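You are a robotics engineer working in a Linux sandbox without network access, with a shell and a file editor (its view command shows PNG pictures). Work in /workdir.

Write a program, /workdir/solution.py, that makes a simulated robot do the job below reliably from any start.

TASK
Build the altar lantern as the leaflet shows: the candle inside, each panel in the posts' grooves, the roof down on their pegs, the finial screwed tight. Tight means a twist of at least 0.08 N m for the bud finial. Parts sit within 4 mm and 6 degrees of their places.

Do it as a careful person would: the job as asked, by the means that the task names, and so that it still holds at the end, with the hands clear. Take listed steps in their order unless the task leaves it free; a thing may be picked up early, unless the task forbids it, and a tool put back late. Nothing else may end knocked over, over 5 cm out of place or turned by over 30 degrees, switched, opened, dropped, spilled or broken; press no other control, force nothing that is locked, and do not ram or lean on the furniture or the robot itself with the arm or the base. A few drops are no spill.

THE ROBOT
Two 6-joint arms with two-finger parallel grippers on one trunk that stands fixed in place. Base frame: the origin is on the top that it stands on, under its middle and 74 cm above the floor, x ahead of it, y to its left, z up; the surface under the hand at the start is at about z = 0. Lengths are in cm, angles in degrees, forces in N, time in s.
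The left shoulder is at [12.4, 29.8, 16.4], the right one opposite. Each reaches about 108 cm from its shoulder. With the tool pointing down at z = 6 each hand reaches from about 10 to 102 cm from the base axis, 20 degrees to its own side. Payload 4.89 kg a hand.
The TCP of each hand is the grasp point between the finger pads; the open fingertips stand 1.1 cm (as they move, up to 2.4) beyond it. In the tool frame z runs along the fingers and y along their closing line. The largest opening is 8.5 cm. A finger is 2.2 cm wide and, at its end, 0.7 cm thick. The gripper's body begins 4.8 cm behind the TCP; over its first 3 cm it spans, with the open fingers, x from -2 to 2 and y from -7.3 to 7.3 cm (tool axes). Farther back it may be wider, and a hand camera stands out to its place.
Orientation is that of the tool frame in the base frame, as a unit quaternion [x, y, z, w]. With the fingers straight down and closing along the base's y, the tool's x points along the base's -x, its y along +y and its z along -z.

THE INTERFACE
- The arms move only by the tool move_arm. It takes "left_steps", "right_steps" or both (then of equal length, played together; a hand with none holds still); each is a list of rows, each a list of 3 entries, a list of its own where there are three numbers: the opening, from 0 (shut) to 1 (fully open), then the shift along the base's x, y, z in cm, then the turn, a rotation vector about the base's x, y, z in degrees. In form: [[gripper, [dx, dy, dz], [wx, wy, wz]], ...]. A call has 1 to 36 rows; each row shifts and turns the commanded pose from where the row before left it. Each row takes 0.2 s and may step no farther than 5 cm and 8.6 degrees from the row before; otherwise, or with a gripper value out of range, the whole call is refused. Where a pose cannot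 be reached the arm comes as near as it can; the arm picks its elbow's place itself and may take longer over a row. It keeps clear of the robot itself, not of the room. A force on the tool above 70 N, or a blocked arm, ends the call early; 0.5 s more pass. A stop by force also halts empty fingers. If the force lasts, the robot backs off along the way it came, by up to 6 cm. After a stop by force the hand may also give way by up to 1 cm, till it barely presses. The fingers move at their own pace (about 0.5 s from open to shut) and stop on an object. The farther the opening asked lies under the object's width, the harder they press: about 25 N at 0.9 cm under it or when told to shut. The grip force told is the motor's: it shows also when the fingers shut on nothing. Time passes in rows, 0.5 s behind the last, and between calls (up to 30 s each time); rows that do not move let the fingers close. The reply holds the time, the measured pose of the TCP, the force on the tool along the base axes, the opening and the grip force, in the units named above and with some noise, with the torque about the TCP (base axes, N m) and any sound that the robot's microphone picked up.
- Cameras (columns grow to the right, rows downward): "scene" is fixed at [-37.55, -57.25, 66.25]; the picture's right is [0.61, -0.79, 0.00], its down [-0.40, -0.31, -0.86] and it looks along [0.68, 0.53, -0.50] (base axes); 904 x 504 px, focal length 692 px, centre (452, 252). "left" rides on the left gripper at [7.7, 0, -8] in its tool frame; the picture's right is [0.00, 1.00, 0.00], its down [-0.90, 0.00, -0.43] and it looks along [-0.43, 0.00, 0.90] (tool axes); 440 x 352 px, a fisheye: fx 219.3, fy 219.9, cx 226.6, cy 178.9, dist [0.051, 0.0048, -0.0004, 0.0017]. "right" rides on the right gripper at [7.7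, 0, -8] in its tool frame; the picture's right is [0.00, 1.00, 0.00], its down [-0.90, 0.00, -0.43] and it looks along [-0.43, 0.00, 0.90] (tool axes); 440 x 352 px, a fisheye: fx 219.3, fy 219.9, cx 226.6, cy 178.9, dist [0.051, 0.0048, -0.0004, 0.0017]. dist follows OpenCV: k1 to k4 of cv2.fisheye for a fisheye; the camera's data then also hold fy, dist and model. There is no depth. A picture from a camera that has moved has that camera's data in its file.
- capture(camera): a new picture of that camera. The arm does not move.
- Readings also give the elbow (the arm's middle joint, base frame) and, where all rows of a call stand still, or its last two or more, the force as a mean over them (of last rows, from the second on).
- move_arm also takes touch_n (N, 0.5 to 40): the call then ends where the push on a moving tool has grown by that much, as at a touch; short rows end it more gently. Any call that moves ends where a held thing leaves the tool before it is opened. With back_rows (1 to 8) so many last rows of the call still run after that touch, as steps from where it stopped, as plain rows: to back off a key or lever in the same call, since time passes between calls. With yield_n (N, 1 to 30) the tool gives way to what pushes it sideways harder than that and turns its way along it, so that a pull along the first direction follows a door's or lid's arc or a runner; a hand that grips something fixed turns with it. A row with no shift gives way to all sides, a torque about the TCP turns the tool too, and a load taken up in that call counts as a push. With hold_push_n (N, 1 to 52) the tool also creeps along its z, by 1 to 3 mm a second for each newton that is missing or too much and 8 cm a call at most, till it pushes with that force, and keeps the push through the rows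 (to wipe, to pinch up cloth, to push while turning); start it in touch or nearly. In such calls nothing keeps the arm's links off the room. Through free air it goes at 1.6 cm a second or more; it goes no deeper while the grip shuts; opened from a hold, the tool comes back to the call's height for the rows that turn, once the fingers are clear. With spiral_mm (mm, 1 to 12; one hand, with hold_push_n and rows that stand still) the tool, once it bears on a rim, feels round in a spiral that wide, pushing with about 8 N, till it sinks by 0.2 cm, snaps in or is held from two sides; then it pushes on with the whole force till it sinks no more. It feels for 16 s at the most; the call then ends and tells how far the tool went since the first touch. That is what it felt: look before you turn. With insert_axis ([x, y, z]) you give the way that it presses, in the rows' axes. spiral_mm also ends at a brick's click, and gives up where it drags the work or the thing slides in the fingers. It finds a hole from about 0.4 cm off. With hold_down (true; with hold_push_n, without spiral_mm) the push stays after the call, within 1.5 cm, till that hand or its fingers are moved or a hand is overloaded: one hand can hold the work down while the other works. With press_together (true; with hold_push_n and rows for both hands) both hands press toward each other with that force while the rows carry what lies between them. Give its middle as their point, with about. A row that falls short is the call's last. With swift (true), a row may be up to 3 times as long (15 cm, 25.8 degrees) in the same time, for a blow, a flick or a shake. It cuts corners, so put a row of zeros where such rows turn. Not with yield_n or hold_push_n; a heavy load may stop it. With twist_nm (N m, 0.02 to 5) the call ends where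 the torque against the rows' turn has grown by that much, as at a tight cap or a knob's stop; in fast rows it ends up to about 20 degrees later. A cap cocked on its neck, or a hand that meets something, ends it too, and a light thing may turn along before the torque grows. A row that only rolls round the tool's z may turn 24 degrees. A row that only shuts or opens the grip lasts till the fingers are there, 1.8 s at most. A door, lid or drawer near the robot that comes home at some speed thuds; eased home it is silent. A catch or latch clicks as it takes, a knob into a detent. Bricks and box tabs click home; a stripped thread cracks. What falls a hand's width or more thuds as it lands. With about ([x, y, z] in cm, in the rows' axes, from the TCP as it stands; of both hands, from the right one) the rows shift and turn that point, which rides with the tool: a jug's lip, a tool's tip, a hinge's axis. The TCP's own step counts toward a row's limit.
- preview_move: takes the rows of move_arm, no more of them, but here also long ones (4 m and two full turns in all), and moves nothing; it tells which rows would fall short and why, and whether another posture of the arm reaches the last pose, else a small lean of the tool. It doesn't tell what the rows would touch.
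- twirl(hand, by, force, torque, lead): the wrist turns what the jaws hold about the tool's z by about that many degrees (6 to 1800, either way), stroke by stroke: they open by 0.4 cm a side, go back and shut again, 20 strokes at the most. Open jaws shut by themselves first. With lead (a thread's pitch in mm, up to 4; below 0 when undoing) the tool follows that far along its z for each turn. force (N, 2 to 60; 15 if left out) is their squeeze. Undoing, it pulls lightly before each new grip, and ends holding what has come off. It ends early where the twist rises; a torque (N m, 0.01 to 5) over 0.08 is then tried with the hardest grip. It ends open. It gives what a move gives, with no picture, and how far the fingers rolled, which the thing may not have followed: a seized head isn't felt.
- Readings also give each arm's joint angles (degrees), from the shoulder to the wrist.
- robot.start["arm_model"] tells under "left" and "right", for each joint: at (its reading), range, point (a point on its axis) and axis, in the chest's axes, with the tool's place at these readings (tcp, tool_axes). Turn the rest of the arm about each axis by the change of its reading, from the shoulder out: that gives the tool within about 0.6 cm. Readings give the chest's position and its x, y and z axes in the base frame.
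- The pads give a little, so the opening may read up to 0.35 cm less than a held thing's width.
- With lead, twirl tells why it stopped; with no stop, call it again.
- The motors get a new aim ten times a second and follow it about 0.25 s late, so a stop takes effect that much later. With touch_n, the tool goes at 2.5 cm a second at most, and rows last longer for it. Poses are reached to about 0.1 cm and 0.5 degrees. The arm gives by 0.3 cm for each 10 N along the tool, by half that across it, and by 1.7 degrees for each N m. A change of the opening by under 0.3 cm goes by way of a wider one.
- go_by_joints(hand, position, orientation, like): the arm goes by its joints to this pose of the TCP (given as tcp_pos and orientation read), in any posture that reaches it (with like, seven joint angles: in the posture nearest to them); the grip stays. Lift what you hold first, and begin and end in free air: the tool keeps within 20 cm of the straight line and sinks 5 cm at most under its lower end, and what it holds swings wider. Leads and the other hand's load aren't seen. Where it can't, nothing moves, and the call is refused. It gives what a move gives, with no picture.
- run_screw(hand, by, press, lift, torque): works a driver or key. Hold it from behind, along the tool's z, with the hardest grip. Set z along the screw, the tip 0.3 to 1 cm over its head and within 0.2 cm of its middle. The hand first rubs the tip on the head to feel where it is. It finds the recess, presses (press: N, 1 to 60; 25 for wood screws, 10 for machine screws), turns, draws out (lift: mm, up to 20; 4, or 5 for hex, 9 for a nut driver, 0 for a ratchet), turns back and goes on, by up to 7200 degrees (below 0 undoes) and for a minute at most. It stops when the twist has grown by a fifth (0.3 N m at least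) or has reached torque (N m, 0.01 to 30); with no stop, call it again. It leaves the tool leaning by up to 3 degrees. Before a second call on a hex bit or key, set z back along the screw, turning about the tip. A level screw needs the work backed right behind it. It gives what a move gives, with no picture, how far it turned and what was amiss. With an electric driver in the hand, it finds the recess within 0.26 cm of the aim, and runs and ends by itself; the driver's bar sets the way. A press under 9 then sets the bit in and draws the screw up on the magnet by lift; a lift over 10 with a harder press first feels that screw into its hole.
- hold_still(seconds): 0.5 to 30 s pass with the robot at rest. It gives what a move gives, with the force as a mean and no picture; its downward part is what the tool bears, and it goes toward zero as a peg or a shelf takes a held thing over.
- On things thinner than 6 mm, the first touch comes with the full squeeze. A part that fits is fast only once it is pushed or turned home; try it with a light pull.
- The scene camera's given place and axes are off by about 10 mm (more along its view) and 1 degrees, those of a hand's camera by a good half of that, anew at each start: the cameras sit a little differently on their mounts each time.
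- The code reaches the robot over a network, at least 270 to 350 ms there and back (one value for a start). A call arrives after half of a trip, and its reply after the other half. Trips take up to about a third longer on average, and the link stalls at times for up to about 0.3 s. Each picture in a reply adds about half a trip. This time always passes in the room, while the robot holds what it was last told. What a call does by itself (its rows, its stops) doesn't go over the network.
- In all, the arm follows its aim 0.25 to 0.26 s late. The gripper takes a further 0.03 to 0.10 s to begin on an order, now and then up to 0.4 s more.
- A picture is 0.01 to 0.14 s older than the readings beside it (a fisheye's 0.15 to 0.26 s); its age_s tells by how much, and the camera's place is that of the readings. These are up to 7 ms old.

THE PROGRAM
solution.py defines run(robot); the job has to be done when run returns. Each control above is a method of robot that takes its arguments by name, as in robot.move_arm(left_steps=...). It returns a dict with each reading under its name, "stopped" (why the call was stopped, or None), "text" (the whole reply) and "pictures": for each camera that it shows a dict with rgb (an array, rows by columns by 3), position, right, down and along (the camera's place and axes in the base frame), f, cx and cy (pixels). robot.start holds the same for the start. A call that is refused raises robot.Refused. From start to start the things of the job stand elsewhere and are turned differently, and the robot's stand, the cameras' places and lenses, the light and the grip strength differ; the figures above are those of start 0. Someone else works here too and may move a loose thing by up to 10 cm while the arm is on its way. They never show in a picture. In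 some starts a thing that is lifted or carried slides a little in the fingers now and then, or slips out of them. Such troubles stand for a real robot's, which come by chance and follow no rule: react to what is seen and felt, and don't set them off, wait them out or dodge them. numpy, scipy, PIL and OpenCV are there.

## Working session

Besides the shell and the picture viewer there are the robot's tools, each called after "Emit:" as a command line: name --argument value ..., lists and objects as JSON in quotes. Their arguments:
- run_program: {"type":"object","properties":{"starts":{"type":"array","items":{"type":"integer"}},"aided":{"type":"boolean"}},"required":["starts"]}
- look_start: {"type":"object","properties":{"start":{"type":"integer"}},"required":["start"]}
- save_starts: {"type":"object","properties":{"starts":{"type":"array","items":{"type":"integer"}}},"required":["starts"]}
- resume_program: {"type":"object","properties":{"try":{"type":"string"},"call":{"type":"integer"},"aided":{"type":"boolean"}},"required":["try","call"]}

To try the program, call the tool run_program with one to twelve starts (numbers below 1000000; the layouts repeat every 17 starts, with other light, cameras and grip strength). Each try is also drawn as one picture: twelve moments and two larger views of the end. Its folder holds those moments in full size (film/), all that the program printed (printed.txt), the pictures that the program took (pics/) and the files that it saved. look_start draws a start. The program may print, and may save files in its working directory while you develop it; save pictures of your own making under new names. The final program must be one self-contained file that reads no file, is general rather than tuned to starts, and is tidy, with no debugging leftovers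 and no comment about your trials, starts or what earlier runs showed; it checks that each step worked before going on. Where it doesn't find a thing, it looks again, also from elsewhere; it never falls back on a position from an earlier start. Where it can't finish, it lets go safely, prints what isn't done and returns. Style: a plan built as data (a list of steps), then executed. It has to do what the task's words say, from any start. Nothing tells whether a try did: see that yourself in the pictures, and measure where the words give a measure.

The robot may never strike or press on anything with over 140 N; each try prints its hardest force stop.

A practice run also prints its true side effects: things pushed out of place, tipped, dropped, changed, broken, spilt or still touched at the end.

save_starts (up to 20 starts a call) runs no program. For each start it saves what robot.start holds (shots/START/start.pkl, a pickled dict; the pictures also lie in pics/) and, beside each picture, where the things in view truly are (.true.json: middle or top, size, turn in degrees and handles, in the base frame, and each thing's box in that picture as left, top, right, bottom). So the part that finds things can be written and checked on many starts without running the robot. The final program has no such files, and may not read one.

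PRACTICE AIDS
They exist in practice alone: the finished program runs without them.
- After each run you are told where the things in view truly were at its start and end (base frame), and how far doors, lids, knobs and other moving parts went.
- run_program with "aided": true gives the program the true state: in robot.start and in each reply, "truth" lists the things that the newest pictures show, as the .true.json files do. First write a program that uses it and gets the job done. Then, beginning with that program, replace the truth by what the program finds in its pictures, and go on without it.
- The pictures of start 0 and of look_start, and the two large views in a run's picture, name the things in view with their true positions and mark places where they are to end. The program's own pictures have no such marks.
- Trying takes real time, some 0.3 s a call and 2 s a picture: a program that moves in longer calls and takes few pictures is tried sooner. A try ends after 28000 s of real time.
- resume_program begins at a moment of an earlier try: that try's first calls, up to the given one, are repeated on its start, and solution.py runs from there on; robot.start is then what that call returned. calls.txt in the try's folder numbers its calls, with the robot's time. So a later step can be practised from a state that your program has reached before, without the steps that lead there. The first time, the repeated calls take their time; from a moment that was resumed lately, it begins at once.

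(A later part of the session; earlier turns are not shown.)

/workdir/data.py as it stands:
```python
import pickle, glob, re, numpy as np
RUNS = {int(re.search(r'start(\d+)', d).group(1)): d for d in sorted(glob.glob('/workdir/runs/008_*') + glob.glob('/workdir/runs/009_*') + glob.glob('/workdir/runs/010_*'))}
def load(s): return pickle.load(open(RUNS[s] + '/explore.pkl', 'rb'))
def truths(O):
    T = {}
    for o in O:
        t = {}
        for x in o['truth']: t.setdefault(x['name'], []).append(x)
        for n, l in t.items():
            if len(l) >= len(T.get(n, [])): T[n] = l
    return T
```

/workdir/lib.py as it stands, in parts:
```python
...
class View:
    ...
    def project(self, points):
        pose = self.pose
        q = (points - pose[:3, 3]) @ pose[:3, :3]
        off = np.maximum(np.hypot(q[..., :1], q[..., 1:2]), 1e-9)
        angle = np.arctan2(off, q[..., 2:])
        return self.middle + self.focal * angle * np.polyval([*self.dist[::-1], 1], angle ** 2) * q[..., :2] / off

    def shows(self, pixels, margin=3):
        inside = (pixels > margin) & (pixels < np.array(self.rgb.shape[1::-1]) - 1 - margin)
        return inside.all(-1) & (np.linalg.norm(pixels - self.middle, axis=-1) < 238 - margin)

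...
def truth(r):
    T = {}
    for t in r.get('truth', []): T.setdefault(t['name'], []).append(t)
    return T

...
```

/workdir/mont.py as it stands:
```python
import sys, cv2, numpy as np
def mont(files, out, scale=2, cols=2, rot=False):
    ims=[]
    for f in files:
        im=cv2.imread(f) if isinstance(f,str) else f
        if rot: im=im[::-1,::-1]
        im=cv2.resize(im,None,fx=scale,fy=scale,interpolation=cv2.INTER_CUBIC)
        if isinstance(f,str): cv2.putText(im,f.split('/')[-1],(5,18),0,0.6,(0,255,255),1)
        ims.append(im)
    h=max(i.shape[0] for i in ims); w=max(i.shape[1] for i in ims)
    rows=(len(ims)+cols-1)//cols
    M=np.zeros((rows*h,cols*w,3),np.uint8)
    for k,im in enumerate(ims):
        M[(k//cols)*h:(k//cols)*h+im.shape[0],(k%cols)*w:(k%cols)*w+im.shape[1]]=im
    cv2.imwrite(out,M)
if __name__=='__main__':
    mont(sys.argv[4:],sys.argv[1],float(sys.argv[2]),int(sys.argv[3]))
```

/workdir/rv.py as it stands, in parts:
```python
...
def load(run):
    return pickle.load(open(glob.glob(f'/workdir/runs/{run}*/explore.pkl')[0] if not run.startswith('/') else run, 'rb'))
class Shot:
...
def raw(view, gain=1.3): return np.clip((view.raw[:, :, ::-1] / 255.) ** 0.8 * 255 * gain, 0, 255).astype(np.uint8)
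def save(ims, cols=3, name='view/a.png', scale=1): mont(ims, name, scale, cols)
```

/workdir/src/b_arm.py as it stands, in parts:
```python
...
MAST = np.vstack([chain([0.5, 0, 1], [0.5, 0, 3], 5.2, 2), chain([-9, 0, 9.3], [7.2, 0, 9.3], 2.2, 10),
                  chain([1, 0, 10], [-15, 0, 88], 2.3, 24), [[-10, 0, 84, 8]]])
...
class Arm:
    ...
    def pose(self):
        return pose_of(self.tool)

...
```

```bash
cd /workdir; cat src/g_build.py; cat rv.py mock.py
```

```text
# ---------------------------------------------------------------- handling the parts

# height: of the TCP over the part's foot; opening, shut, width: of the jaws before, asked and when holding;
# turns, pitches: of the tool about the part, best first; period: the turn after which the part fits its place again;
# twists: what eases it past the rim of its place; play: how it may shift in the jaws.
Handling = namedtuple('Handling', 'height opening shut width turns pitches period twists play')
ANY_TURN = range(0, 360, 30)
HANDLING = {
    'candle': Handling(3.6, 6.0, 2.9, 3.75, ANY_TURN, (0, 20), 30, (), (0.1, 0.02, 0.15, 0, 1.0, 0)),
    'post': Handling(11.5, 3.4, 1.0, 2.0, (0, 10, -10, 180), (0, 15), 360, (2, -4, 6, -8), (0.05, 0.02, 0.15, 0.1, 1.0, 4.0)),
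    'panel': Handling(9.2, 1.7, 0.0, 0.5, (0, 180), (0, 15), 180, (), (0.05, 0.02, 0.15, 0.1, 1.0, 0.2)),
    'roof': Handling(5.95, 5.0, 2.2, 3.4, ANY_TURN, (0,), 60, (1.5, -3), (0.1, 0.02, 0.1, 0.1, 1.0, 2.0)),
    'finial': Handling(2.75, 4.6, 1.8, 2.65, ANY_TURN, (0, 20), 30, (), (0.1, 0.02, 0.15, 0, 1.0, 0)),
}
HOVER, RACK_DEPTH = 2.2, 1.9
PROBES = [ORIGIN] * 2 + [radius * heading(angle + 450 * radius) for radius in (0.1, 0.2) for angle in (0, 180, 90, 270)]
SLIDES = (0, 0.5, 0.9, 1.3, 1.7, 2.1)
THREAD_PITCH, THREAD_TURNS, TIGHT = 0.1, 6, 0.12

# A seat is a place on something (None: the bench), and how far over it the part first meets its rim.
Seat = namedtuple('Seat', 'onto local entry')
Grasp = namedtuple('Grasp', 'arm turn pitch spin')
Step = namedtuple('Step', 'name action kind onto local entry')


def place_of(seat, spin=0):
    return (np.eye(4) if seat.onto is None else seat.onto.pose) @ seat.local @ upright(0, 0, 0, spin)


def grip_pose(place, kind, grasp):
    """The pose of the tool that holds a part at a place."""
    return pose_of(place @ tool_frames([0, 0, HANDLING[kind].height + 0.012 * abs(grasp.pitch), grasp.turn, grasp.pitch]))


def standoff(part):
    """How far over its grip the open hand stands to look at a part."""
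    how = HANDLING[part.kind]
    return part.height - how.height + fingertip(how.opening) + 2.0


def load_of(part, in_hand):
    """Spheres, in the tool frame, of a part that is held like this."""
    points = outline([Part(part.kind, in_hand)], 1.5)
    return np.c_[points, np.full(len(points), 0.4)]


class Builder(Bench):
    """Takes parts and sets them in their places."""

    def grasps(self, part, seat):
        """The ways to take a part and to set it down, best first."""
        how = HANDLING[part.kind]
        columns = [self.columns(*left_out) for left_out in ([], [part.root], [self.things['base']])]
        rated = []
        for arm in self.arms:
            other = self.other(arm)
            spheres = np.vstack([MAST, other.spheres(self.parking(other)[-1])])
            every, by_source, by_seat = [Obstacles(each, spheres) for each in columns]
            known = {}

            def room(pose, near):
                key = (near, *np.round(tool_frames(pose), 3).ravel())
                if key not in known:
                    known[key] = min(arm.clearance(pose, near, how.opening, NO_LOAD),
                                     arm.clearance(raised(pose, 14), every, how.opening, NO_LOAD), 3.0)
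                return known[key]

            for turn, pitch, spin in itertools.product(how.turns, how.pitches, range(0, 360, how.period)):
                grasp = Grasp(arm, turn, pitch, spin)
                take, put = grip_pose(part.pose, part.kind, grasp), grip_pose(place_of(seat, spin), part.kind, grasp)
                least = min(room(take, by_source), room(put, by_seat))
                if least > 0.3:
                    rolls = np.array([wrap(pose[3] - arm.swing(pose)[0]) for pose in (take, put)])
                    awkward = abs(pitch) / 10 + (how.turns.index(turn) * 0.6 if part.kind == 'post' else 0)
                    cost = (np.abs(rolls).sum() + np.ptp(rolls)) / 600 + 1.5 * (arm is not self.active) + awkward
                    rated.append((cost - least, least, grasp))
        rated.sort(key=lambda entry: entry[0])
        log('grasps', [(g.arm.side[0], *g[1:], round(float(least), 1)) for _, least, g in rated[:3]], len(rated))
        return [grasp for _, _, grasp in rated]

    def approach(self, part, seat):
        """Brings the open hand over a part by the best grasp whose whole way is clear; returns that grasp."""
        how = HANDLING[part.kind]
        grasps = self.grasps(part, seat)
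        for arm in dict.fromkeys(grasp.arm for grasp in grasps):
            self.make_way(arm)
            arm.grip = how.opening
            for grasp in [grasp for grasp in grasps if grasp.arm is arm][:12]:
                take, put = grip_pose(part.pose, part.kind, grasp), grip_pose(place_of(seat, grasp.spin), part.kind, grasp)
                room, there = self.way(arm, raised(take, standoff(part)))
                load = load_of(part, np.linalg.inv(tool_frames(take)) @ part.pose)
                spare, over = arm.route(raised(take, 3), raised(put, seat.entry + HOVER), self.surroundings(arm, part), how.width, load)
                log('approach', arm.side, grasp[1:], 'room %.1f %.1f' % (room, spare))
                if min(room, spare) > 0.5 and not arm.refuses(there, [take], over, [put]):
                    arm.follow(there)
                    return grasp
        raise Trouble('no arm can take it to its place')

    def sight(self, view, thing):
        """Follows a thing, with all that it carries, in a view; tells False if the view shows it gone."""
        before = thing.local
        turn = 1.5 if SEARCHES[thing.kind][1] else 0
        share, amount = track(view, self.group(thing), self.scene(), Play((thing, flat(0.25, turn), ORIGIN)))
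        log('sight', thing.kind, '%.2f %.0f' % (share, amount), six(np.linalg.inv(before) @ thing.local))
        if share < 0.55 or amount < 15:
            thing.local = before
        return share >= 0.55 or amount < 15

    def sight_held(self, view, part):
        """Follows how the held part sits in the jaws, where it may also have slid down."""
        how = HANDLING[part.kind]
        before, trials = part.local, [(0.5, part.local)]
        for slide in SLIDES:
            part.local = before @ frame(-slide * UP)
            share, _ = track(view, [part], self.scene(), Play((part, how.play, how.height * UP)))
            trials.append((share - 0.06 * (slide > 0), part.local))
        part.local = max(trials, key=lambda trial: trial[0])[1]
        log('held', part.kind, np.array([t[0] for t in trials[1:]]), 'foot', part.local[:3, 3] - before[:3, 3], 'turn', turn_between(before, part.local))

    def reach_down(self, part, grasp):
        """Lowers the open hand round the part that it stands over; returns the pose aimed at."""
        arm, pose = grasp.arm, grip_pose(part.pose, part.kind, grasp)
        if arm.glide(raised(pose, standoff(part) - 1.2)) or arm.lower(arm.pose[2] - pose[2] - 0.8, 0.5, 6) or arm.glide(pose):
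            raise Trouble('the fingers met something')
        return pose

    def take(self, part, seat):
        """Picks a part up in a way that suits a seat; returns the grasp that holds it."""
        how = HANDLING[part.kind]
        for _ in range(4):
            if part.root in self.missing:
                self.search(self.active, part.root)
            grasp = self.approach(part, seat)
            if self.sight(self.look(grasp.arm), part.root):
                break
            self.search(grasp.arm, part.root)
        else:
            raise Trouble('it is not where it was seen')
        arm, pose = grasp.arm, self.reach_down(part, grasp)
        sits = np.linalg.inv(arm.tool) @ part.pose
        arm.set_grip(how.shut)
        if abs(arm.width - how.width) > 0.3:
            raise Trouble('the fingers did not get it')
        part.carrier, part.local = arm.hand, np.linalg.inv(tool_frames(pose)) @ part.pose
        part.local[[0, 2], 3] = sits[[0, 2], 3]
        arm.load = load_of(part, part.local)
        arm.rise(3)
        return grasp

    def seat_pose(self, part, seat, grasp):
        """The pose of the tool that puts the held part's foot on a seat."""
        place = place_of(seat, grasp.spin)
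        pose = pose_of(place @ np.linalg.inv(part.local))
        pose[:3] = place[:3, 3] - tool_frames(pose)[:3, :3] @ part.local[:3, 3]
        return pose

    def feel_in(self, arm, part, seated, entry):
        """Lowers the held part past the rim of its place and presses it home; tells whether it got there."""
        foot, rim = part.local[:3, 3], max(entry - 0.45, 0.28)

        def height():
            return arm.pose[2] - seated[2]

        off = lambda: 10 * apply(upright(0, 0, 0, -seated[3]), apply(arm.tool, foot) - apply(tool_frames(seated), foot))
        touched = arm.glide(raised(seated, entry + 0.4), foot) or arm.lower(height() - rim + 0.4, 0.12, 4)
        log('ENTRY', touched, 'foot mm', off())
        if height() > entry + 0.35:
            # It meets the rim early, so it has slid down in the jaws.
            part.local = part.local @ frame((entry - height()) * UP)
            return False
        for twist in (0, *HANDLING[part.kind].twists):
            if height() > rim:
                arm.push(7, 5, twist, foot)
                log('PUSHED', twist, 'foot mm', off())
        if height() > rim:
            return False
        touched = arm.lower(height() + 0.6, 0.35, 5)
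        for force in (8, 14):
            if height() > 0.18:
                arm.push(force, 8 + int(2.5 * height()))
        log('HOME', touched, 'foot mm', off())
        return touched and height() < max(entry / 4, 0.28)

    def insert(self, part, seat, grasp):
        """Carries the held part to a seat and feels it in, looking again after each miss."""
        arm = grasp.arm
        self.travel(arm, raised(self.seat_pose(part, seat, grasp), seat.entry + HOVER))
        for probe in PROBES:
            view = self.look(arm)
            self.sight_held(view, part)
            if seat.onto and not self.sight(view, seat.onto):
                self.search(arm, seat.onto.root)
                self.travel(arm, raised(self.seat_pose(part, seat, grasp), seat.entry + HOVER))
                continue
            seated = self.seat_pose(part, seat, grasp)
            seated[:3] += apply(upright(0, 0, 0, seated[3]), probe)
            log('PROBE', part.kind, 10 * probe)
            if self.feel_in(arm, part, seated, seat.entry):
                return
            arm.rise(self.seat_pose(part, seat, grasp)[2] + seat.entry + HOVER - arm.pose[2])
        raise Trouble('it does not go into its place')

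    def release(self, part, seat, grasp):
        arm = grasp.arm
        arm.set_grip(HANDLING[part.kind].opening)
        part.carrier, part.local = seat.onto, seat.local @ upright(0, 0, 0, grasp.spin)
        arm.load = NO_LOAD
        arm.rise(standoff(part), 1.0)

    def inspect(self, part, arm):
        """Checks that a part stands in its place."""
        view = self.look(arm)
        self.sight(view, self.things['base'])
        seated = part.local
        spin = 3 if HANDLING[part.kind].period > 30 else 0
        share, amount = track(view, [part], self.scene(), Play((part, (0.1, 0.1, 0.2, 0.5, 0.5, spin), ORIGIN)))
        log('INSPECT', part.kind, '%.2f %.0f' % (share, amount), six(np.linalg.inv(seated) @ part.local))
        part.local = seated

    def mount(self, step):
        """Sets the next part of a kind in its place."""
        part = next(part for part in self.parts if part.kind == step.kind and not part.rides_on(self.things['base']))
        seat = Seat(self.things[step.onto], step.local, step.entry)
        grasp = self.take(part, seat)
        self.insert(part, seat, grasp)
        self.release(part, seat, grasp)
        self.inspect(part, grasp.arm)

    def approach_upright(self, part):
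        """Brings the open hand over a part so that the wrist has most room to roll; returns that grasp."""
        how = HANDLING[part.kind]
        rolls = np.linspace(-110, 110, 12)[:, None] * [0, 0, 0, 1, 0]
        for arm in (self.active, self.other(self.active)):
            self.make_way(arm)
            arm.grip = how.opening
            scene = self.surroundings(arm, part.root), how.opening, NO_LOAD
            grasps = [Grasp(arm, turn, 0, 0) for turn in range(0, 360, 15)]
            rooms = [arm.clearance(grip_pose(part.pose, part.kind, grasp) + rolls, *scene) for grasp in grasps]
            grasp = grasps[np.argmax(rooms)]
            pose = grip_pose(part.pose, part.kind, grasp)
            room, there = self.way(arm, raised(pose, standoff(part)))
            log('upright', arm.side, grasp[1:], 'room %.1f %.1f' % (room, max(rooms)))
            if min(room, max(rooms)) > 0.5 and not arm.refuses(there, [pose]):
                arm.follow(there)
                return grasp
        raise Trouble('no arm has room to turn it')

    def screw(self, step):
        """Turns the part that rests on its stud until it is tight."""
        part = self.things[step.kind]
        grasp = self.approach_upright(part)
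        arm = grasp.arm
        self.sight(self.look(arm), part.carrier)
        pose = self.reach_down(part, grasp)
        turns = 0
        for _ in range(2 * THREAD_TURNS):
            reply = self.robot.twirl(hand=arm.side, by=360, force=15, torque=TIGHT, lead=10 * THREAD_PITCH)
            arm.read(reply)
            arm.aim, arm.grip = arm.tool.copy(), arm.width
            turns += reply['fingers rolled'] / 360
            log('TWIRL', turns, arm.pose - pose, reply['stopped'], reply['text'][-200:])
            if reply['stopped']:
                break
            arm.glide([*pose[:2], pose[2] - THREAD_PITCH * min(turns, THREAD_TURNS), arm.pose[3], 0])
        self.release(part, Seat(part.carrier, step.local, 0), grasp)
        self.inspect(part, arm)
"""Viewer for explore.pkl of dev runs."""
from lib import *
import lib
from mont import mont
import pickle, glob
def load(run):
    return pickle.load(open(glob.glob(f'/workdir/runs/{run}*/explore.pkl')[0] if not run.startswith('/') else run, 'rb'))
class Shot:
    def __init__(s, o):
        s.o = o; s.hand = Part('hand', o['tool'], solids=[]); s.mount = Part('mount', o['mount'], solids=[])
        s.parts = [Part(k, l.copy()) for k, l, c in o['parts']]
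        for p, (k, l, c) in zip(s.parts, o['parts']): p.carrier = None if c is None else s.hand if c == 'hand' else s.parts[c]
        s.things = {p.kind: p for p in s.parts[:6]}
        s.view = View(o['pic'], o['tool'], s.mount, o['width'], o['arms']); s.view.raw = o['pic']['rgb']
        s.scene = [p for p in s.parts if p.root.kind not in o['missing']]
        s.held = next((p for p in s.parts if p.carrier is s.hand), None)
        s.truth = {}
        for t in o['truth'] or []: s.truth.setdefault(t['name'], []).append(t)
    def group(s, r): return [p for p in s.parts if p.rides_on(r)]
def show(view, parts, scene, scale=5, box=560, gain=1.3, dots=True, grow=1.15):
    im = cv2.resize(np.clip((view.raw[:, :, ::-1] / 255.) ** 0.8 * 255 * gain, 0, 255).astype(np.uint8), None, fx=scale, fy=scale, interpolation=cv2.INTER_CUBIC)
    e = Edges(view, parts, scene, 5)
    if not len(e.weight): return cv2.resize(im, (box, box))
    e.lock(np.zeros(len(e.weight))); S = lambda u: tuple(np.round(((u + 0.5) * scale - 0.5) * 4).astype(int))
    h = np.ptp(e.pixels, axis=0).max() / 2 * grow * scale; rad = int(max(4, 5 * 2 * h / box))
    for u, n, f, t in zip(e.pixels, e.normals, e.found, e.trust / e.weight) if dots else []:
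        cv2.circle(im, S(u), rad, (255, 255, 0) if t > 0.3 and abs(f) < 1.2 else (0, 0, 255), -1, cv2.LINE_AA, 2)
        if t > 0.3: cv2.line(im, S(u), S(u + n * f), (255, 255, 255), 1, cv2.LINE_AA, 2)
    c = (e.pixels.min(0) + e.pixels.max(0)) / 2 * scale
    M = np.array([[box / 2 / h, 0, box / 2 - c[0] * box / 2 / h], [0, box / 2 / h, box / 2 - c[1] * box / 2 / h]])
    return cv2.warpAffine(cv2.GaussianBlur(im, (0, 0), max(0.3, 0.4 * 2 * h / box)), M, (box, box))
def raw(view, gain=1.3): return np.clip((view.raw[:, :, ::-1] / 255.) ** 0.8 * 255 * gain, 0, 255).astype(np.uint8)
def save(ims, cols=3, name='view/a.png', scale=1): mont(ims, name, scale, cols)
# planning only: exact arms, true places, clutter from the old survey pictures
import lib, pickle, sys, time, os
from lib import *
from data import *
L = []
lib.log = lambda *a: L.append(' '.join(map(str, a))); lib.trace = lambda *a: None
def truthparts(T):
    P = {}
    for k, n in (('base', 'lantern base'), ('candle', 'battery candle'), ('roof', 'lantern roof'), ('finial', 'bud finial')):
        t = T[n][0]; P[k] = upright(*t['centre'][:2], 0, t['yaw'])
    for k, n in (('post', 'lantern post'), ('panel', 'pierced panel')):
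        P[k + ' rack'] = upright(*np.mean([t['centre'] for t in T[n]], 0)[:2], 0, np.mean([t['yaw'] for t in T[n]]))
    return P
class Mock:
    def __init__(s, r):
        s.start = dict(r, arm_model={'left': {'point': [[6, 42, 0]]}, 'right': {'point': [[6, -42, 0]]}}, stopped=None, text=''); s.now = dict(s.start); s.rows = 0
    def move_arm(s, **kw):
        k = 'left' if 'left_steps' in kw else 'right'
        p = np.array(s.now[k + '_tcp_pos'], float); R = Rotation.from_quat(s.now[k + '_orientation'])
        for g, d, w in kw[k + '_steps']: p += d; R = Rotation.from_rotvec(w, degrees=True) * R; s.rows += 1
        s.now = dict(s.now, **{k + '_tcp_pos': p, k + '_orientation': R.as_quat(), k + '_width': g * 8.5}); return s.now
    def preview_move(s, **kw): return s.now
def views(s, b):
    O = load(s); cal = pickle.load(open('cal.pkl', 'rb'))[s]; V = []
    for o in O:
        k = o['side']; m = Mock(dict(o['other'], **o['reply'])); arms = {q: Arm(m, q) for q in ('left', 'right')}; a = arms[k]; oth = arms['left' if k == 'right' else 'right']
        root, mid, _, _ = a.shape(a.pose, 8, NO_LOAD)
        V.append(View(o['pic'], a.tool, Part('m', cal[k], solids=[]), a.width, np.vstack([MAST, root[0], mid[0, :-8], oth.spheres(oth.pose)])))
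    return V
def setup(s):
    O = load(s); b = Builder(Mock(dict(O[0]['other'], **O[0]['reply'])))
    for k, T in truthparts(truths(O)).items(): b.things[k].local = T
    b.missing = []
    f = f'/tmp/clutter{s}.npy'
    if not os.path.exists(f): b.map_clutter(views(s, b)); np.save(f, b.clutter)
    b.clutter = np.load(f); return b
if __name__ == '__main__':
  for s in map(int, sys.argv[1:]):
    b = setup(s); t0 = time.time(); out = []; L.clear()
    try:
        R, Lf = b.arms; b.make_way(R); b.travel(R, R.in_plane(10, 40, 40)); b.make_way(Lf); b.travel(Lf, Lf.in_plane(-10, 40, 40))
        for step in PLAN:
            part = b.next_part(step.kind); how = HANDLING[part.kind]; n = len(L)
            g = b.approach(step, part); a = g.arm
            take = grip_pose(part.pose, part.kind, g); a.follow([take]); a.set_grip(how.width); part.hand_over(a.hand); a.load = load_of(part, part.local); a.rise(3)
            b.travel(a, raised(b.seat_pose(step, part, g), how.entry + HOVER)); a.follow([b.seat_pose(step, part, g)]); b.release(step, part, g)
            least = [l for l in L[n:] if l.startswith('grasps')][0].split(')')[0].split(', ')[-1]
            out.append(f"{step.kind[:2]}:{a.side[0].upper()}{g.turn if step.kind == 'post' and g.turn else ''}{'p' if g.pitch else ''}({least}{'*' * (sum(l.startswith('approach') for l in L[n:]) - 1)})")
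    except Trouble as e: out.append(f'TROUBLE {e} ' + ' / '.join(L[-1:]))
    print(s % 17, 'wall', b.clutter[b.clutter[:, 2] > 80, 0].min(), ' '.join(out), '%.0fs' % (time.time() - t0), flush=True)
```

```bash
cd /workdir; cat > t11.py <<'E'
from rv import *
O=load('020_start45'); print(len(O))
S=Shot(O[-1]); print({k:[np.round(t['centre'],1) for t in v] for k,v in S.truth.items()})
ims=[raw(Shot(o).view) for o in O[::2]]
save(ims,4)
E
OMP_NUM_THREADS=1 python t11.py; ls runs/020_start45 runs/020_start45/film; grep -n "sketch\|find\|calibrate" runs/020_start45/log.txt
```

```text
30
{'lantern base': [array([24.6, -3.2,  2. ])], 'battery candle': [array([9.1, 3.9, 3.1])], 'lantern post': [array([18.6, 21.4,  7. ]), array([23.2, 21.5,  7. ]), array([18.7, 16.9,  7. ]), array([23.3, 17. ,  7. ]), array([18.9, 12.4,  7. ]), array([23.5, 12.5,  7. ])], 'pierced panel': [array([31.4, 30.7,  5.4]), array([31.8, 27.7,  5.4]), array([32.3, 24.8,  5.4]), array([32.7, 21.8,  5.4]), array([33.1, 18.8,  5.4]), array([33.5, 15.9,  5.4])], 'lantern roof': [array([ 23.1, -29.1,   3.2])], 'bud finial': [array([  8.3, -14.1,   2.1])]}
runs/020_start45:
calls.txt
explore.pkl
film
film.png
log.txt
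pics
printed.txt
solution.py

runs/020_start45/film:
00_0s.png
01_16s.png
02_29s.png
03_44s.png
04_66s.png
05_80s.png
06_103s.png
07_120s.png
08_135s.png
09_161s.png
10_183s.png
11_205s.png
19:sketch base 0.71 [ 24.5  -3.  -12. ]
20:sketch roof 0.79 [ 23.5 -29.    0. ]
21:sketch post rack 0.47 [21.5 17.5  6. ]
22:sketch panel rack 0.5 [32.5 23.5 12. ]
60:calibrate right 6 (np.float64(0.9364807742286443), np.float64(2695.510764322913)) [ 0.35  0.41 -0.28 -1.7  -0.02 -0.2   0.18 -0.13  0.12] [ 24.65  -3.17 -11.63]
98:calibrate left 6 (np.float64(0.9641762901951381), np.float64(2710.47501161002)) [-0.52  0.46 -0.91 -0.44 -0.02  0.03  0.01 -0.    0.04] [ 24.66  -3.17 -11.52]
99:find base [(0.84, 0.96, array([ 24.65,  -3.16, -11.6 ]))]
100:find roof [(0.82, 0.92, array([ 23.16, -29.07,  -0.2 ]))]
101:find post rack [(0.6, 0.91, array([21.  , 17.  ,  1.48])), (0.6, 0.75, array([  21.  ,   16.97, -178.5 ]))]
102:find panel rack [(0.64, 0.93, array([32.45, 23.29,  8.05]))]
103:find candle [(0.9, 1.0, array([9.11, 3.9 , 0.  ]))]
104:find finial [(0.78, 0.96, array([  8.24, -14.12,   0.  ]))]
```

View /workdir/runs/020_start45/film.png

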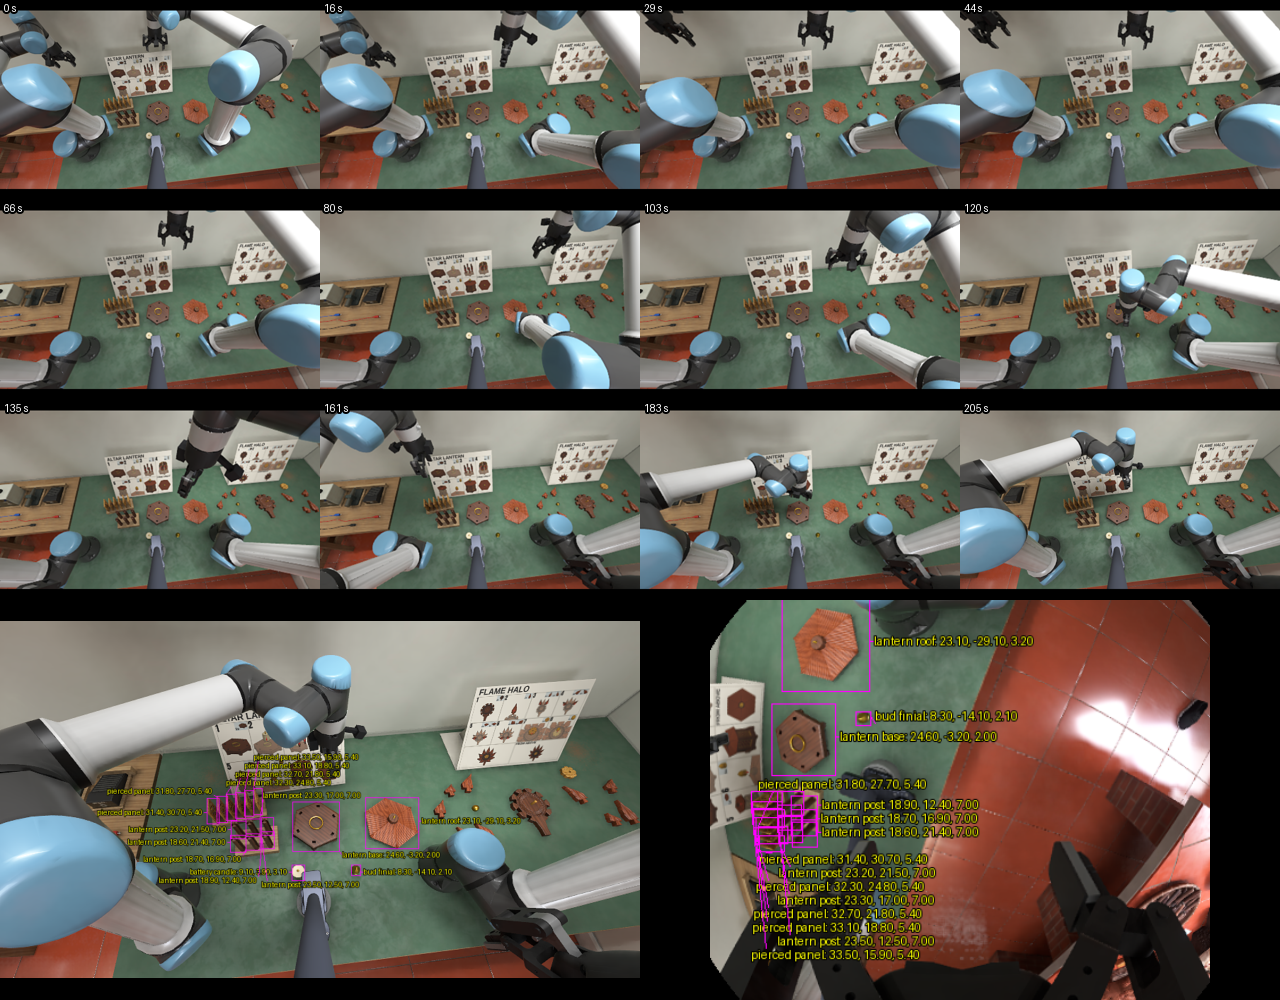

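```bash
cd /workdir; cat > t11.py <<'E'
from rv import *
import glob
O=load('020_start45')
for i,o in enumerate(O):
    S=Shot(o)
    if 'battery candle' in S.truth: print(i,S.truth['battery candle'][0]['centre'],end='; ')
print()
import json
for d in sorted(glob.glob('shots/*'), key=lambda d:int(d.split('/')[1])):
    T={}
    for f in glob.glob(d+'/**/*.true.json',recursive=True):
        j=json.load(open(f))
        j=j if isinstance(j,list) else j.get('things',j)
        for t in j: T[t['name']]=t.get('centre',t.get('middle'))
    print(d, int(d.split('/')[1])%17, {k:np.round(v[:2],1).tolist() for k,v in T.items() if k in('battery candle','bud finial','lantern base','lantern roof')})
E
OMP_NUM_THREADS=1 python t11.py; cat runs/020_start45/printed.txt | head -30; ls runs
```

```text
0 [9.1, 3.9, 3.1]; 1 [9.1, 3.9, 3.1]; 2 [9.1, 3.9, 3.1]; 3 [9.1, 3.9, 3.1]; 4 [9.1, 3.9, 3.1]; 5 [9.1, 3.9, 3.1]; 6 [9.1, 3.9, 3.1]; 7 [9.1, 3.9, 3.1]; 8 [9.1, 3.9, 3.1]; 9 [9.1, 3.9, 3.1]; 10 [9.1, 3.9, 3.1]; 11 [9.1, 3.9, 3.1]; 12 [9.1, 3.9, 3.1]; 13 [9.1, 3.9, 3.1]; 14 [9.1, 3.9, 3.1]; 15 [9.1, 3.9, 3.1]; 16 [9.1, 3.9, 3.1]; 17 [9.1, 3.9, 3.1]; 18 [9.1, 3.9, 3.1]; 19 [9.1, 3.9, 3.1]; 20 [9.1, 3.9, 3.1]; 21 [9.1, 3.9, 3.1]; 22 [9.1, 3.9, 3.1]; 23 [9.1, 3.9, 3.1]; 24 [9.1, 3.9, 3.1]; 25 [9.1, 3.9, 3.1]; 26 [9.1, 3.9, 3.1]; 27 [9.1, 3.9, 3.1]; 28 [9.1, 3.9, 3.1]; 29 [9.1, 3.9, 3.1]; 
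shots/0 0 {'lantern base': [14.9, -9.1], 'battery candle': [10.8, 10.6], 'lantern roof': [27.1, -31.6], 'bud finial': [32.6, -4.1]}
shots/1 1 {'lantern base': [30.3, -14.9], 'battery candle': [12.6, -24.7], 'lantern roof': [31.0, -34.6], 'bud finial': [26.9, 1.0]}
shots/3 3 {'lantern base': [37.2, 2.0], 'battery candle': [21.3, 5.9], 'lantern roof': [34.9, -30.3], 'bud finial': [20.4, -10.7]}
shots/4 4 {'lantern base': [38.0, -1.2], 'battery candle': [24.5, -11.0], 'lantern roof': [39.6, -23.7], 'bud finial': [22.9, -26.6]}
shots/5 5 {'lantern base': [23.0, 8.7], 'battery candle': [5.6, -22.2], 'lantern roof': [30.2, -16.0], 'bud finial': [29.1, -32.7]}
shots/6 6 {'lantern base': [19.9, -6.9], 'battery candle': [19.7, -36.9], 'lantern roof': [32.5, -29.1], 'bud finial': [4.8, -20.0]}
shots/7 7 {'lantern base': [28.0, -2.4], 'battery candle': [14.7, -5.3], 'lantern roof': [31.9, -31.6], 'bud finial': [16.1, -20.5]}
shots/8 8 {'lantern base': [29.1, 1.2], 'battery candle': [29.2, -39.0], 'lantern roof': [32.0, -21.2], 'bud finial': [11.9, -29.0]}
shots/9 9 {'lantern base': [39.0, -0.4], 'battery candle': [16.8, -33.5], 'lantern roof': [37.8, -30.3], 'bud finial': [15.9, -26.6]}
shots/10 10 {'lantern base': [37.6, -2.6], 'battery candle': [23.0, -4.1], 'lantern roof': [34.6, -31.2], 'bud finial': [16.2, -28.5]}
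shots/11 11 {'lantern base': [24.6, -3.2], 'battery candle': [9.1, 3.9], 'lantern roof': [23.1, -29.1], 'bud finial': [8.3, -14.1]}
shots/12 12 {'lantern base': [24.5, -3.1], 'battery candle': [18.4, -26.0], 'lantern roof': [40.0, -29.3], 'bud finial': [17.2, -32.8]}
shots/13 13 {'lantern base': [13.8, 14.8], 'battery candle': [46.8, 13.8], 'lantern roof': [38.7, -3.2], 'bud finial': [25.1, -19.2]}
shots/14 14 {'lantern base': [23.6, -9.9], 'battery candle': [37.0, -44.7], 'lantern roof': [31.5, -30.5], 'bud finial': [11.5, -25.6]}
shots/15 15 {'lantern base': [8.2, -17.8], 'battery candle': [33.0, -10.7], 'lantern roof': [30.7, -27.6], 'bud finial': [21.0, -42.5]}
shots/16 16 {'lantern base': [35.1, 8.2], 'battery candle': [20.9, -24.6], 'lantern roof': [37.5, -16.1], 'bud finial': [8.4, -4.7]}
002_start1
003_start4
004_start4
005_start4
006_start4
007_start4
008_start21
009_start17
009_start18
009_start19
009_start20
009_start22
009_start23
009_start24
009_start25
010_start26
010_start27
010_start28
010_start29
010_start30
010_start31
010_start32
010_start33
011_start38
012_start38
013_start106
013_start123
013_start140
013_start55
013_start72
013_start89
014_start157
015_start174
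016_start208
016_start225
016_start242
017_start255
017_start268
017_start270
018_start0
018_start1
018_start4
018_start5
018_start6
019_start34
019_start35
019_start37
019_start39
019_start40
019_start41
020_start242
020_start36
020_start41
020_start42
020_start43
020_start44
020_start45
020_start46
020_start47
020_start48
020_start49
020_start50
```

```bash
cd /workdir; cat > t11.py <<'E'
from rv import *
O=load('020_start45')
ims=[]
for i,o in enumerate(O):
    S=Shot(o); v=S.view
    c=v.project(np.array([[5,2,5.]]))[0]
    d=np.linalg.norm(v.pose[:3,3]-[5,2,5])
    if v.shows(c[None],40)[0] and d<48:
        im=raw(v).copy()
        s=4; im=cv2.resize(im,None,fx=s,fy=s,interpolation=cv2.INTER_CUBIC)
        for sp in MAST[:14]:
            u=v.project(sp[None,:3])[0]; r=219*sp[3]/np.linalg.norm(sp[:3]-v.pose[:3,3])
            cv2.circle(im,tuple(((u+.5)*s).astype(int)),int(r*s),(0,255,255),1)
        h=int(219*14/d*s)
        M=np.array([[200/h,0,200-c[0]*s*200/h],[0,200/h,200-c[1]*s*200/h]])
        im=cv2.warpAffine(im,M,(400,400)); cv2.putText(im,f'{i} {np.round(v.pose[:3,3])}',(5,15),0,0.5,(255,255,255)); ims.append(im)
print(len(ims)); save(ims[:12],4)
E
OMP_NUM_THREADS=1 python t11.py
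```

```text
10
```

View /workdir/view/a.png

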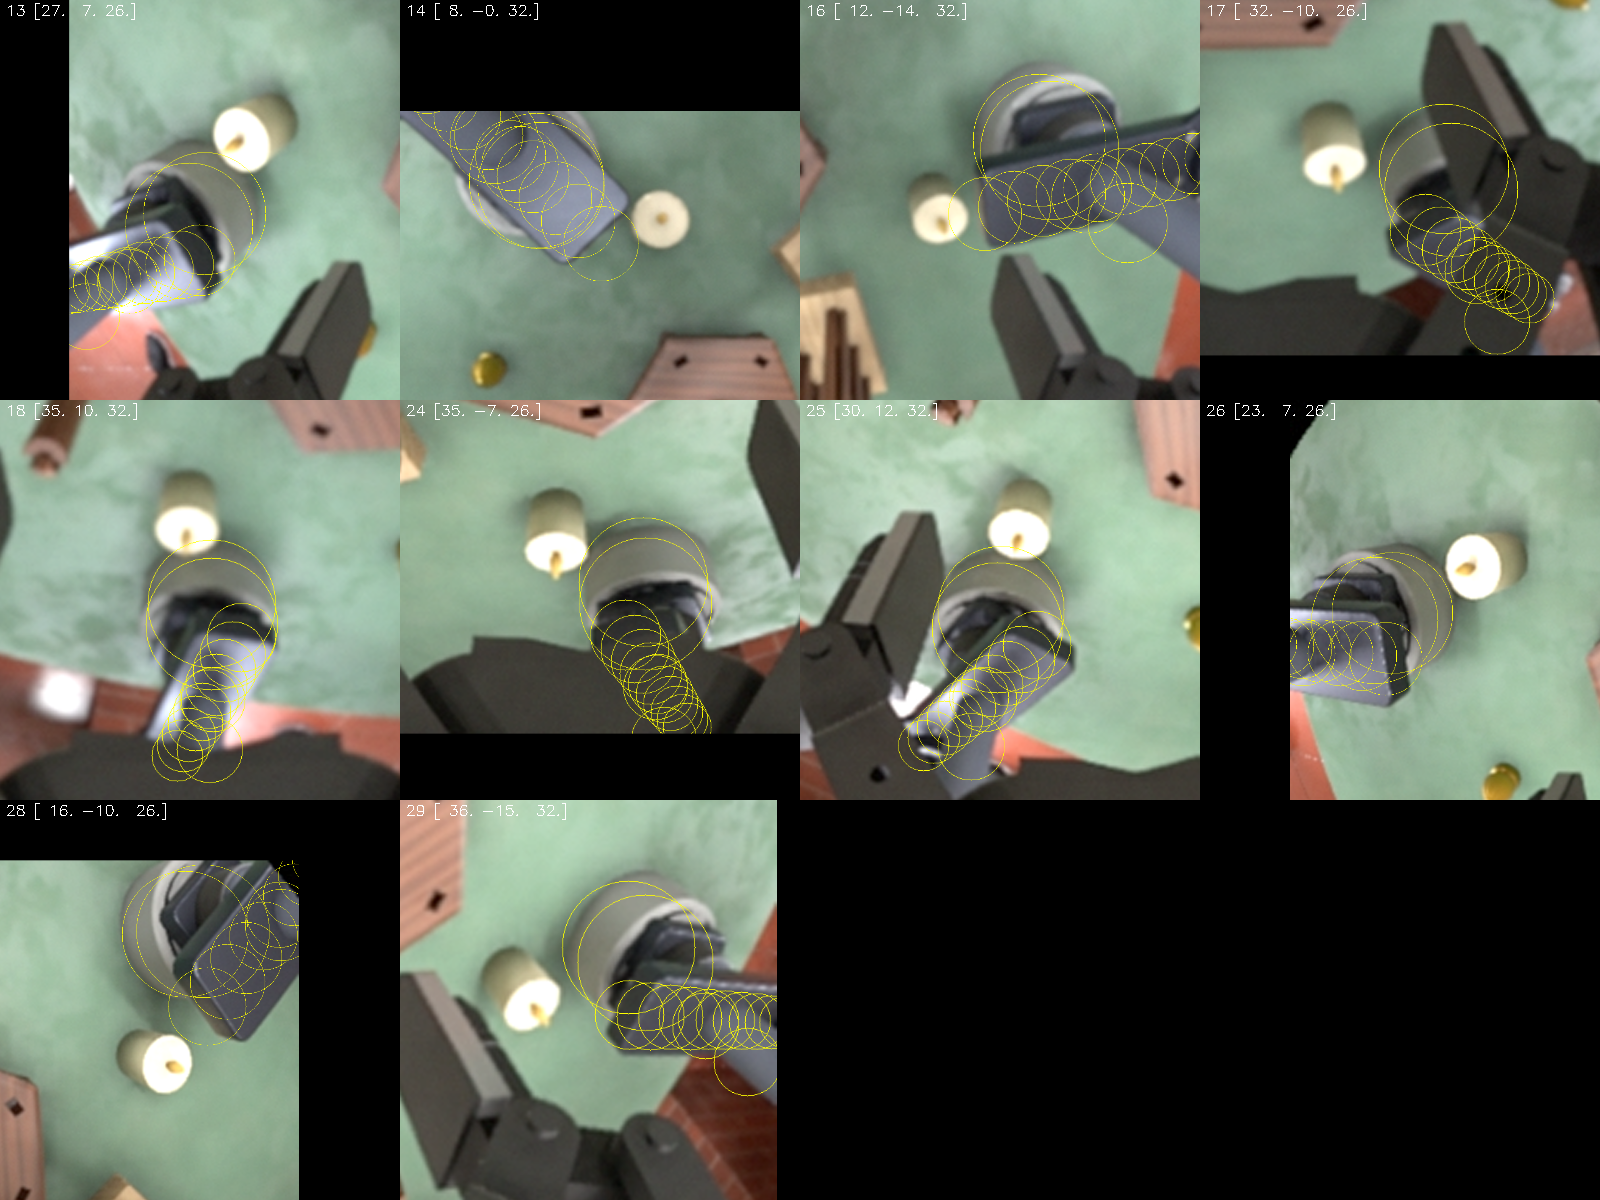

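```bash
cd /workdir; cat > t11.py <<'E'
from rv import *
import sys
O=load('020_start45')
ims=[]
box=np.array([[x,y,z] for x in (-9,float(sys.argv[1])) for y in (-float(sys.argv[2]),float(sys.argv[2])) for z in (float(sys.argv[3]),float(sys.argv[4]))])
for i in (13,14,16,18,24,25,26,28,29):
    S=Shot(O[i]); v=S.view
    c=v.project(np.array([[5,0,7.]]))[0]
    d=np.linalg.norm(v.pose[:3,3]-[5,0,7])
    im=raw(v,1.6).copy()
    s=6; im=cv2.resize(im,None,fx=s,fy=s,interpolation=cv2.INTER_CUBIC)
    for a in box:
        for b in box:
            if (a!=b).sum()==1:
                u=v.project(np.linspace(a,b,10)); cv2.polylines(im,[((u+.5)*s).astype(np.int32)],False,(0,255,255),1)
    h=int(219*8/d*s)
    M=np.array([[250/h,0,250-c[0]*s*250/h],[0,250/h,250-c[1]*s*250/h]])
    im=cv2.warpAffine(im,M,(500,500)); cv2.putText(im,f'{i} {np.round(v.pose[:3,3])}',(5,15),0,0.5,(255,255,255)); ims.append(im)
print(len(ims)); save(ims[:12],3)
E
OMP_NUM_THREADS=1 python t11.py 7.2 2.2 8.5 9.5
```

```text
9
```

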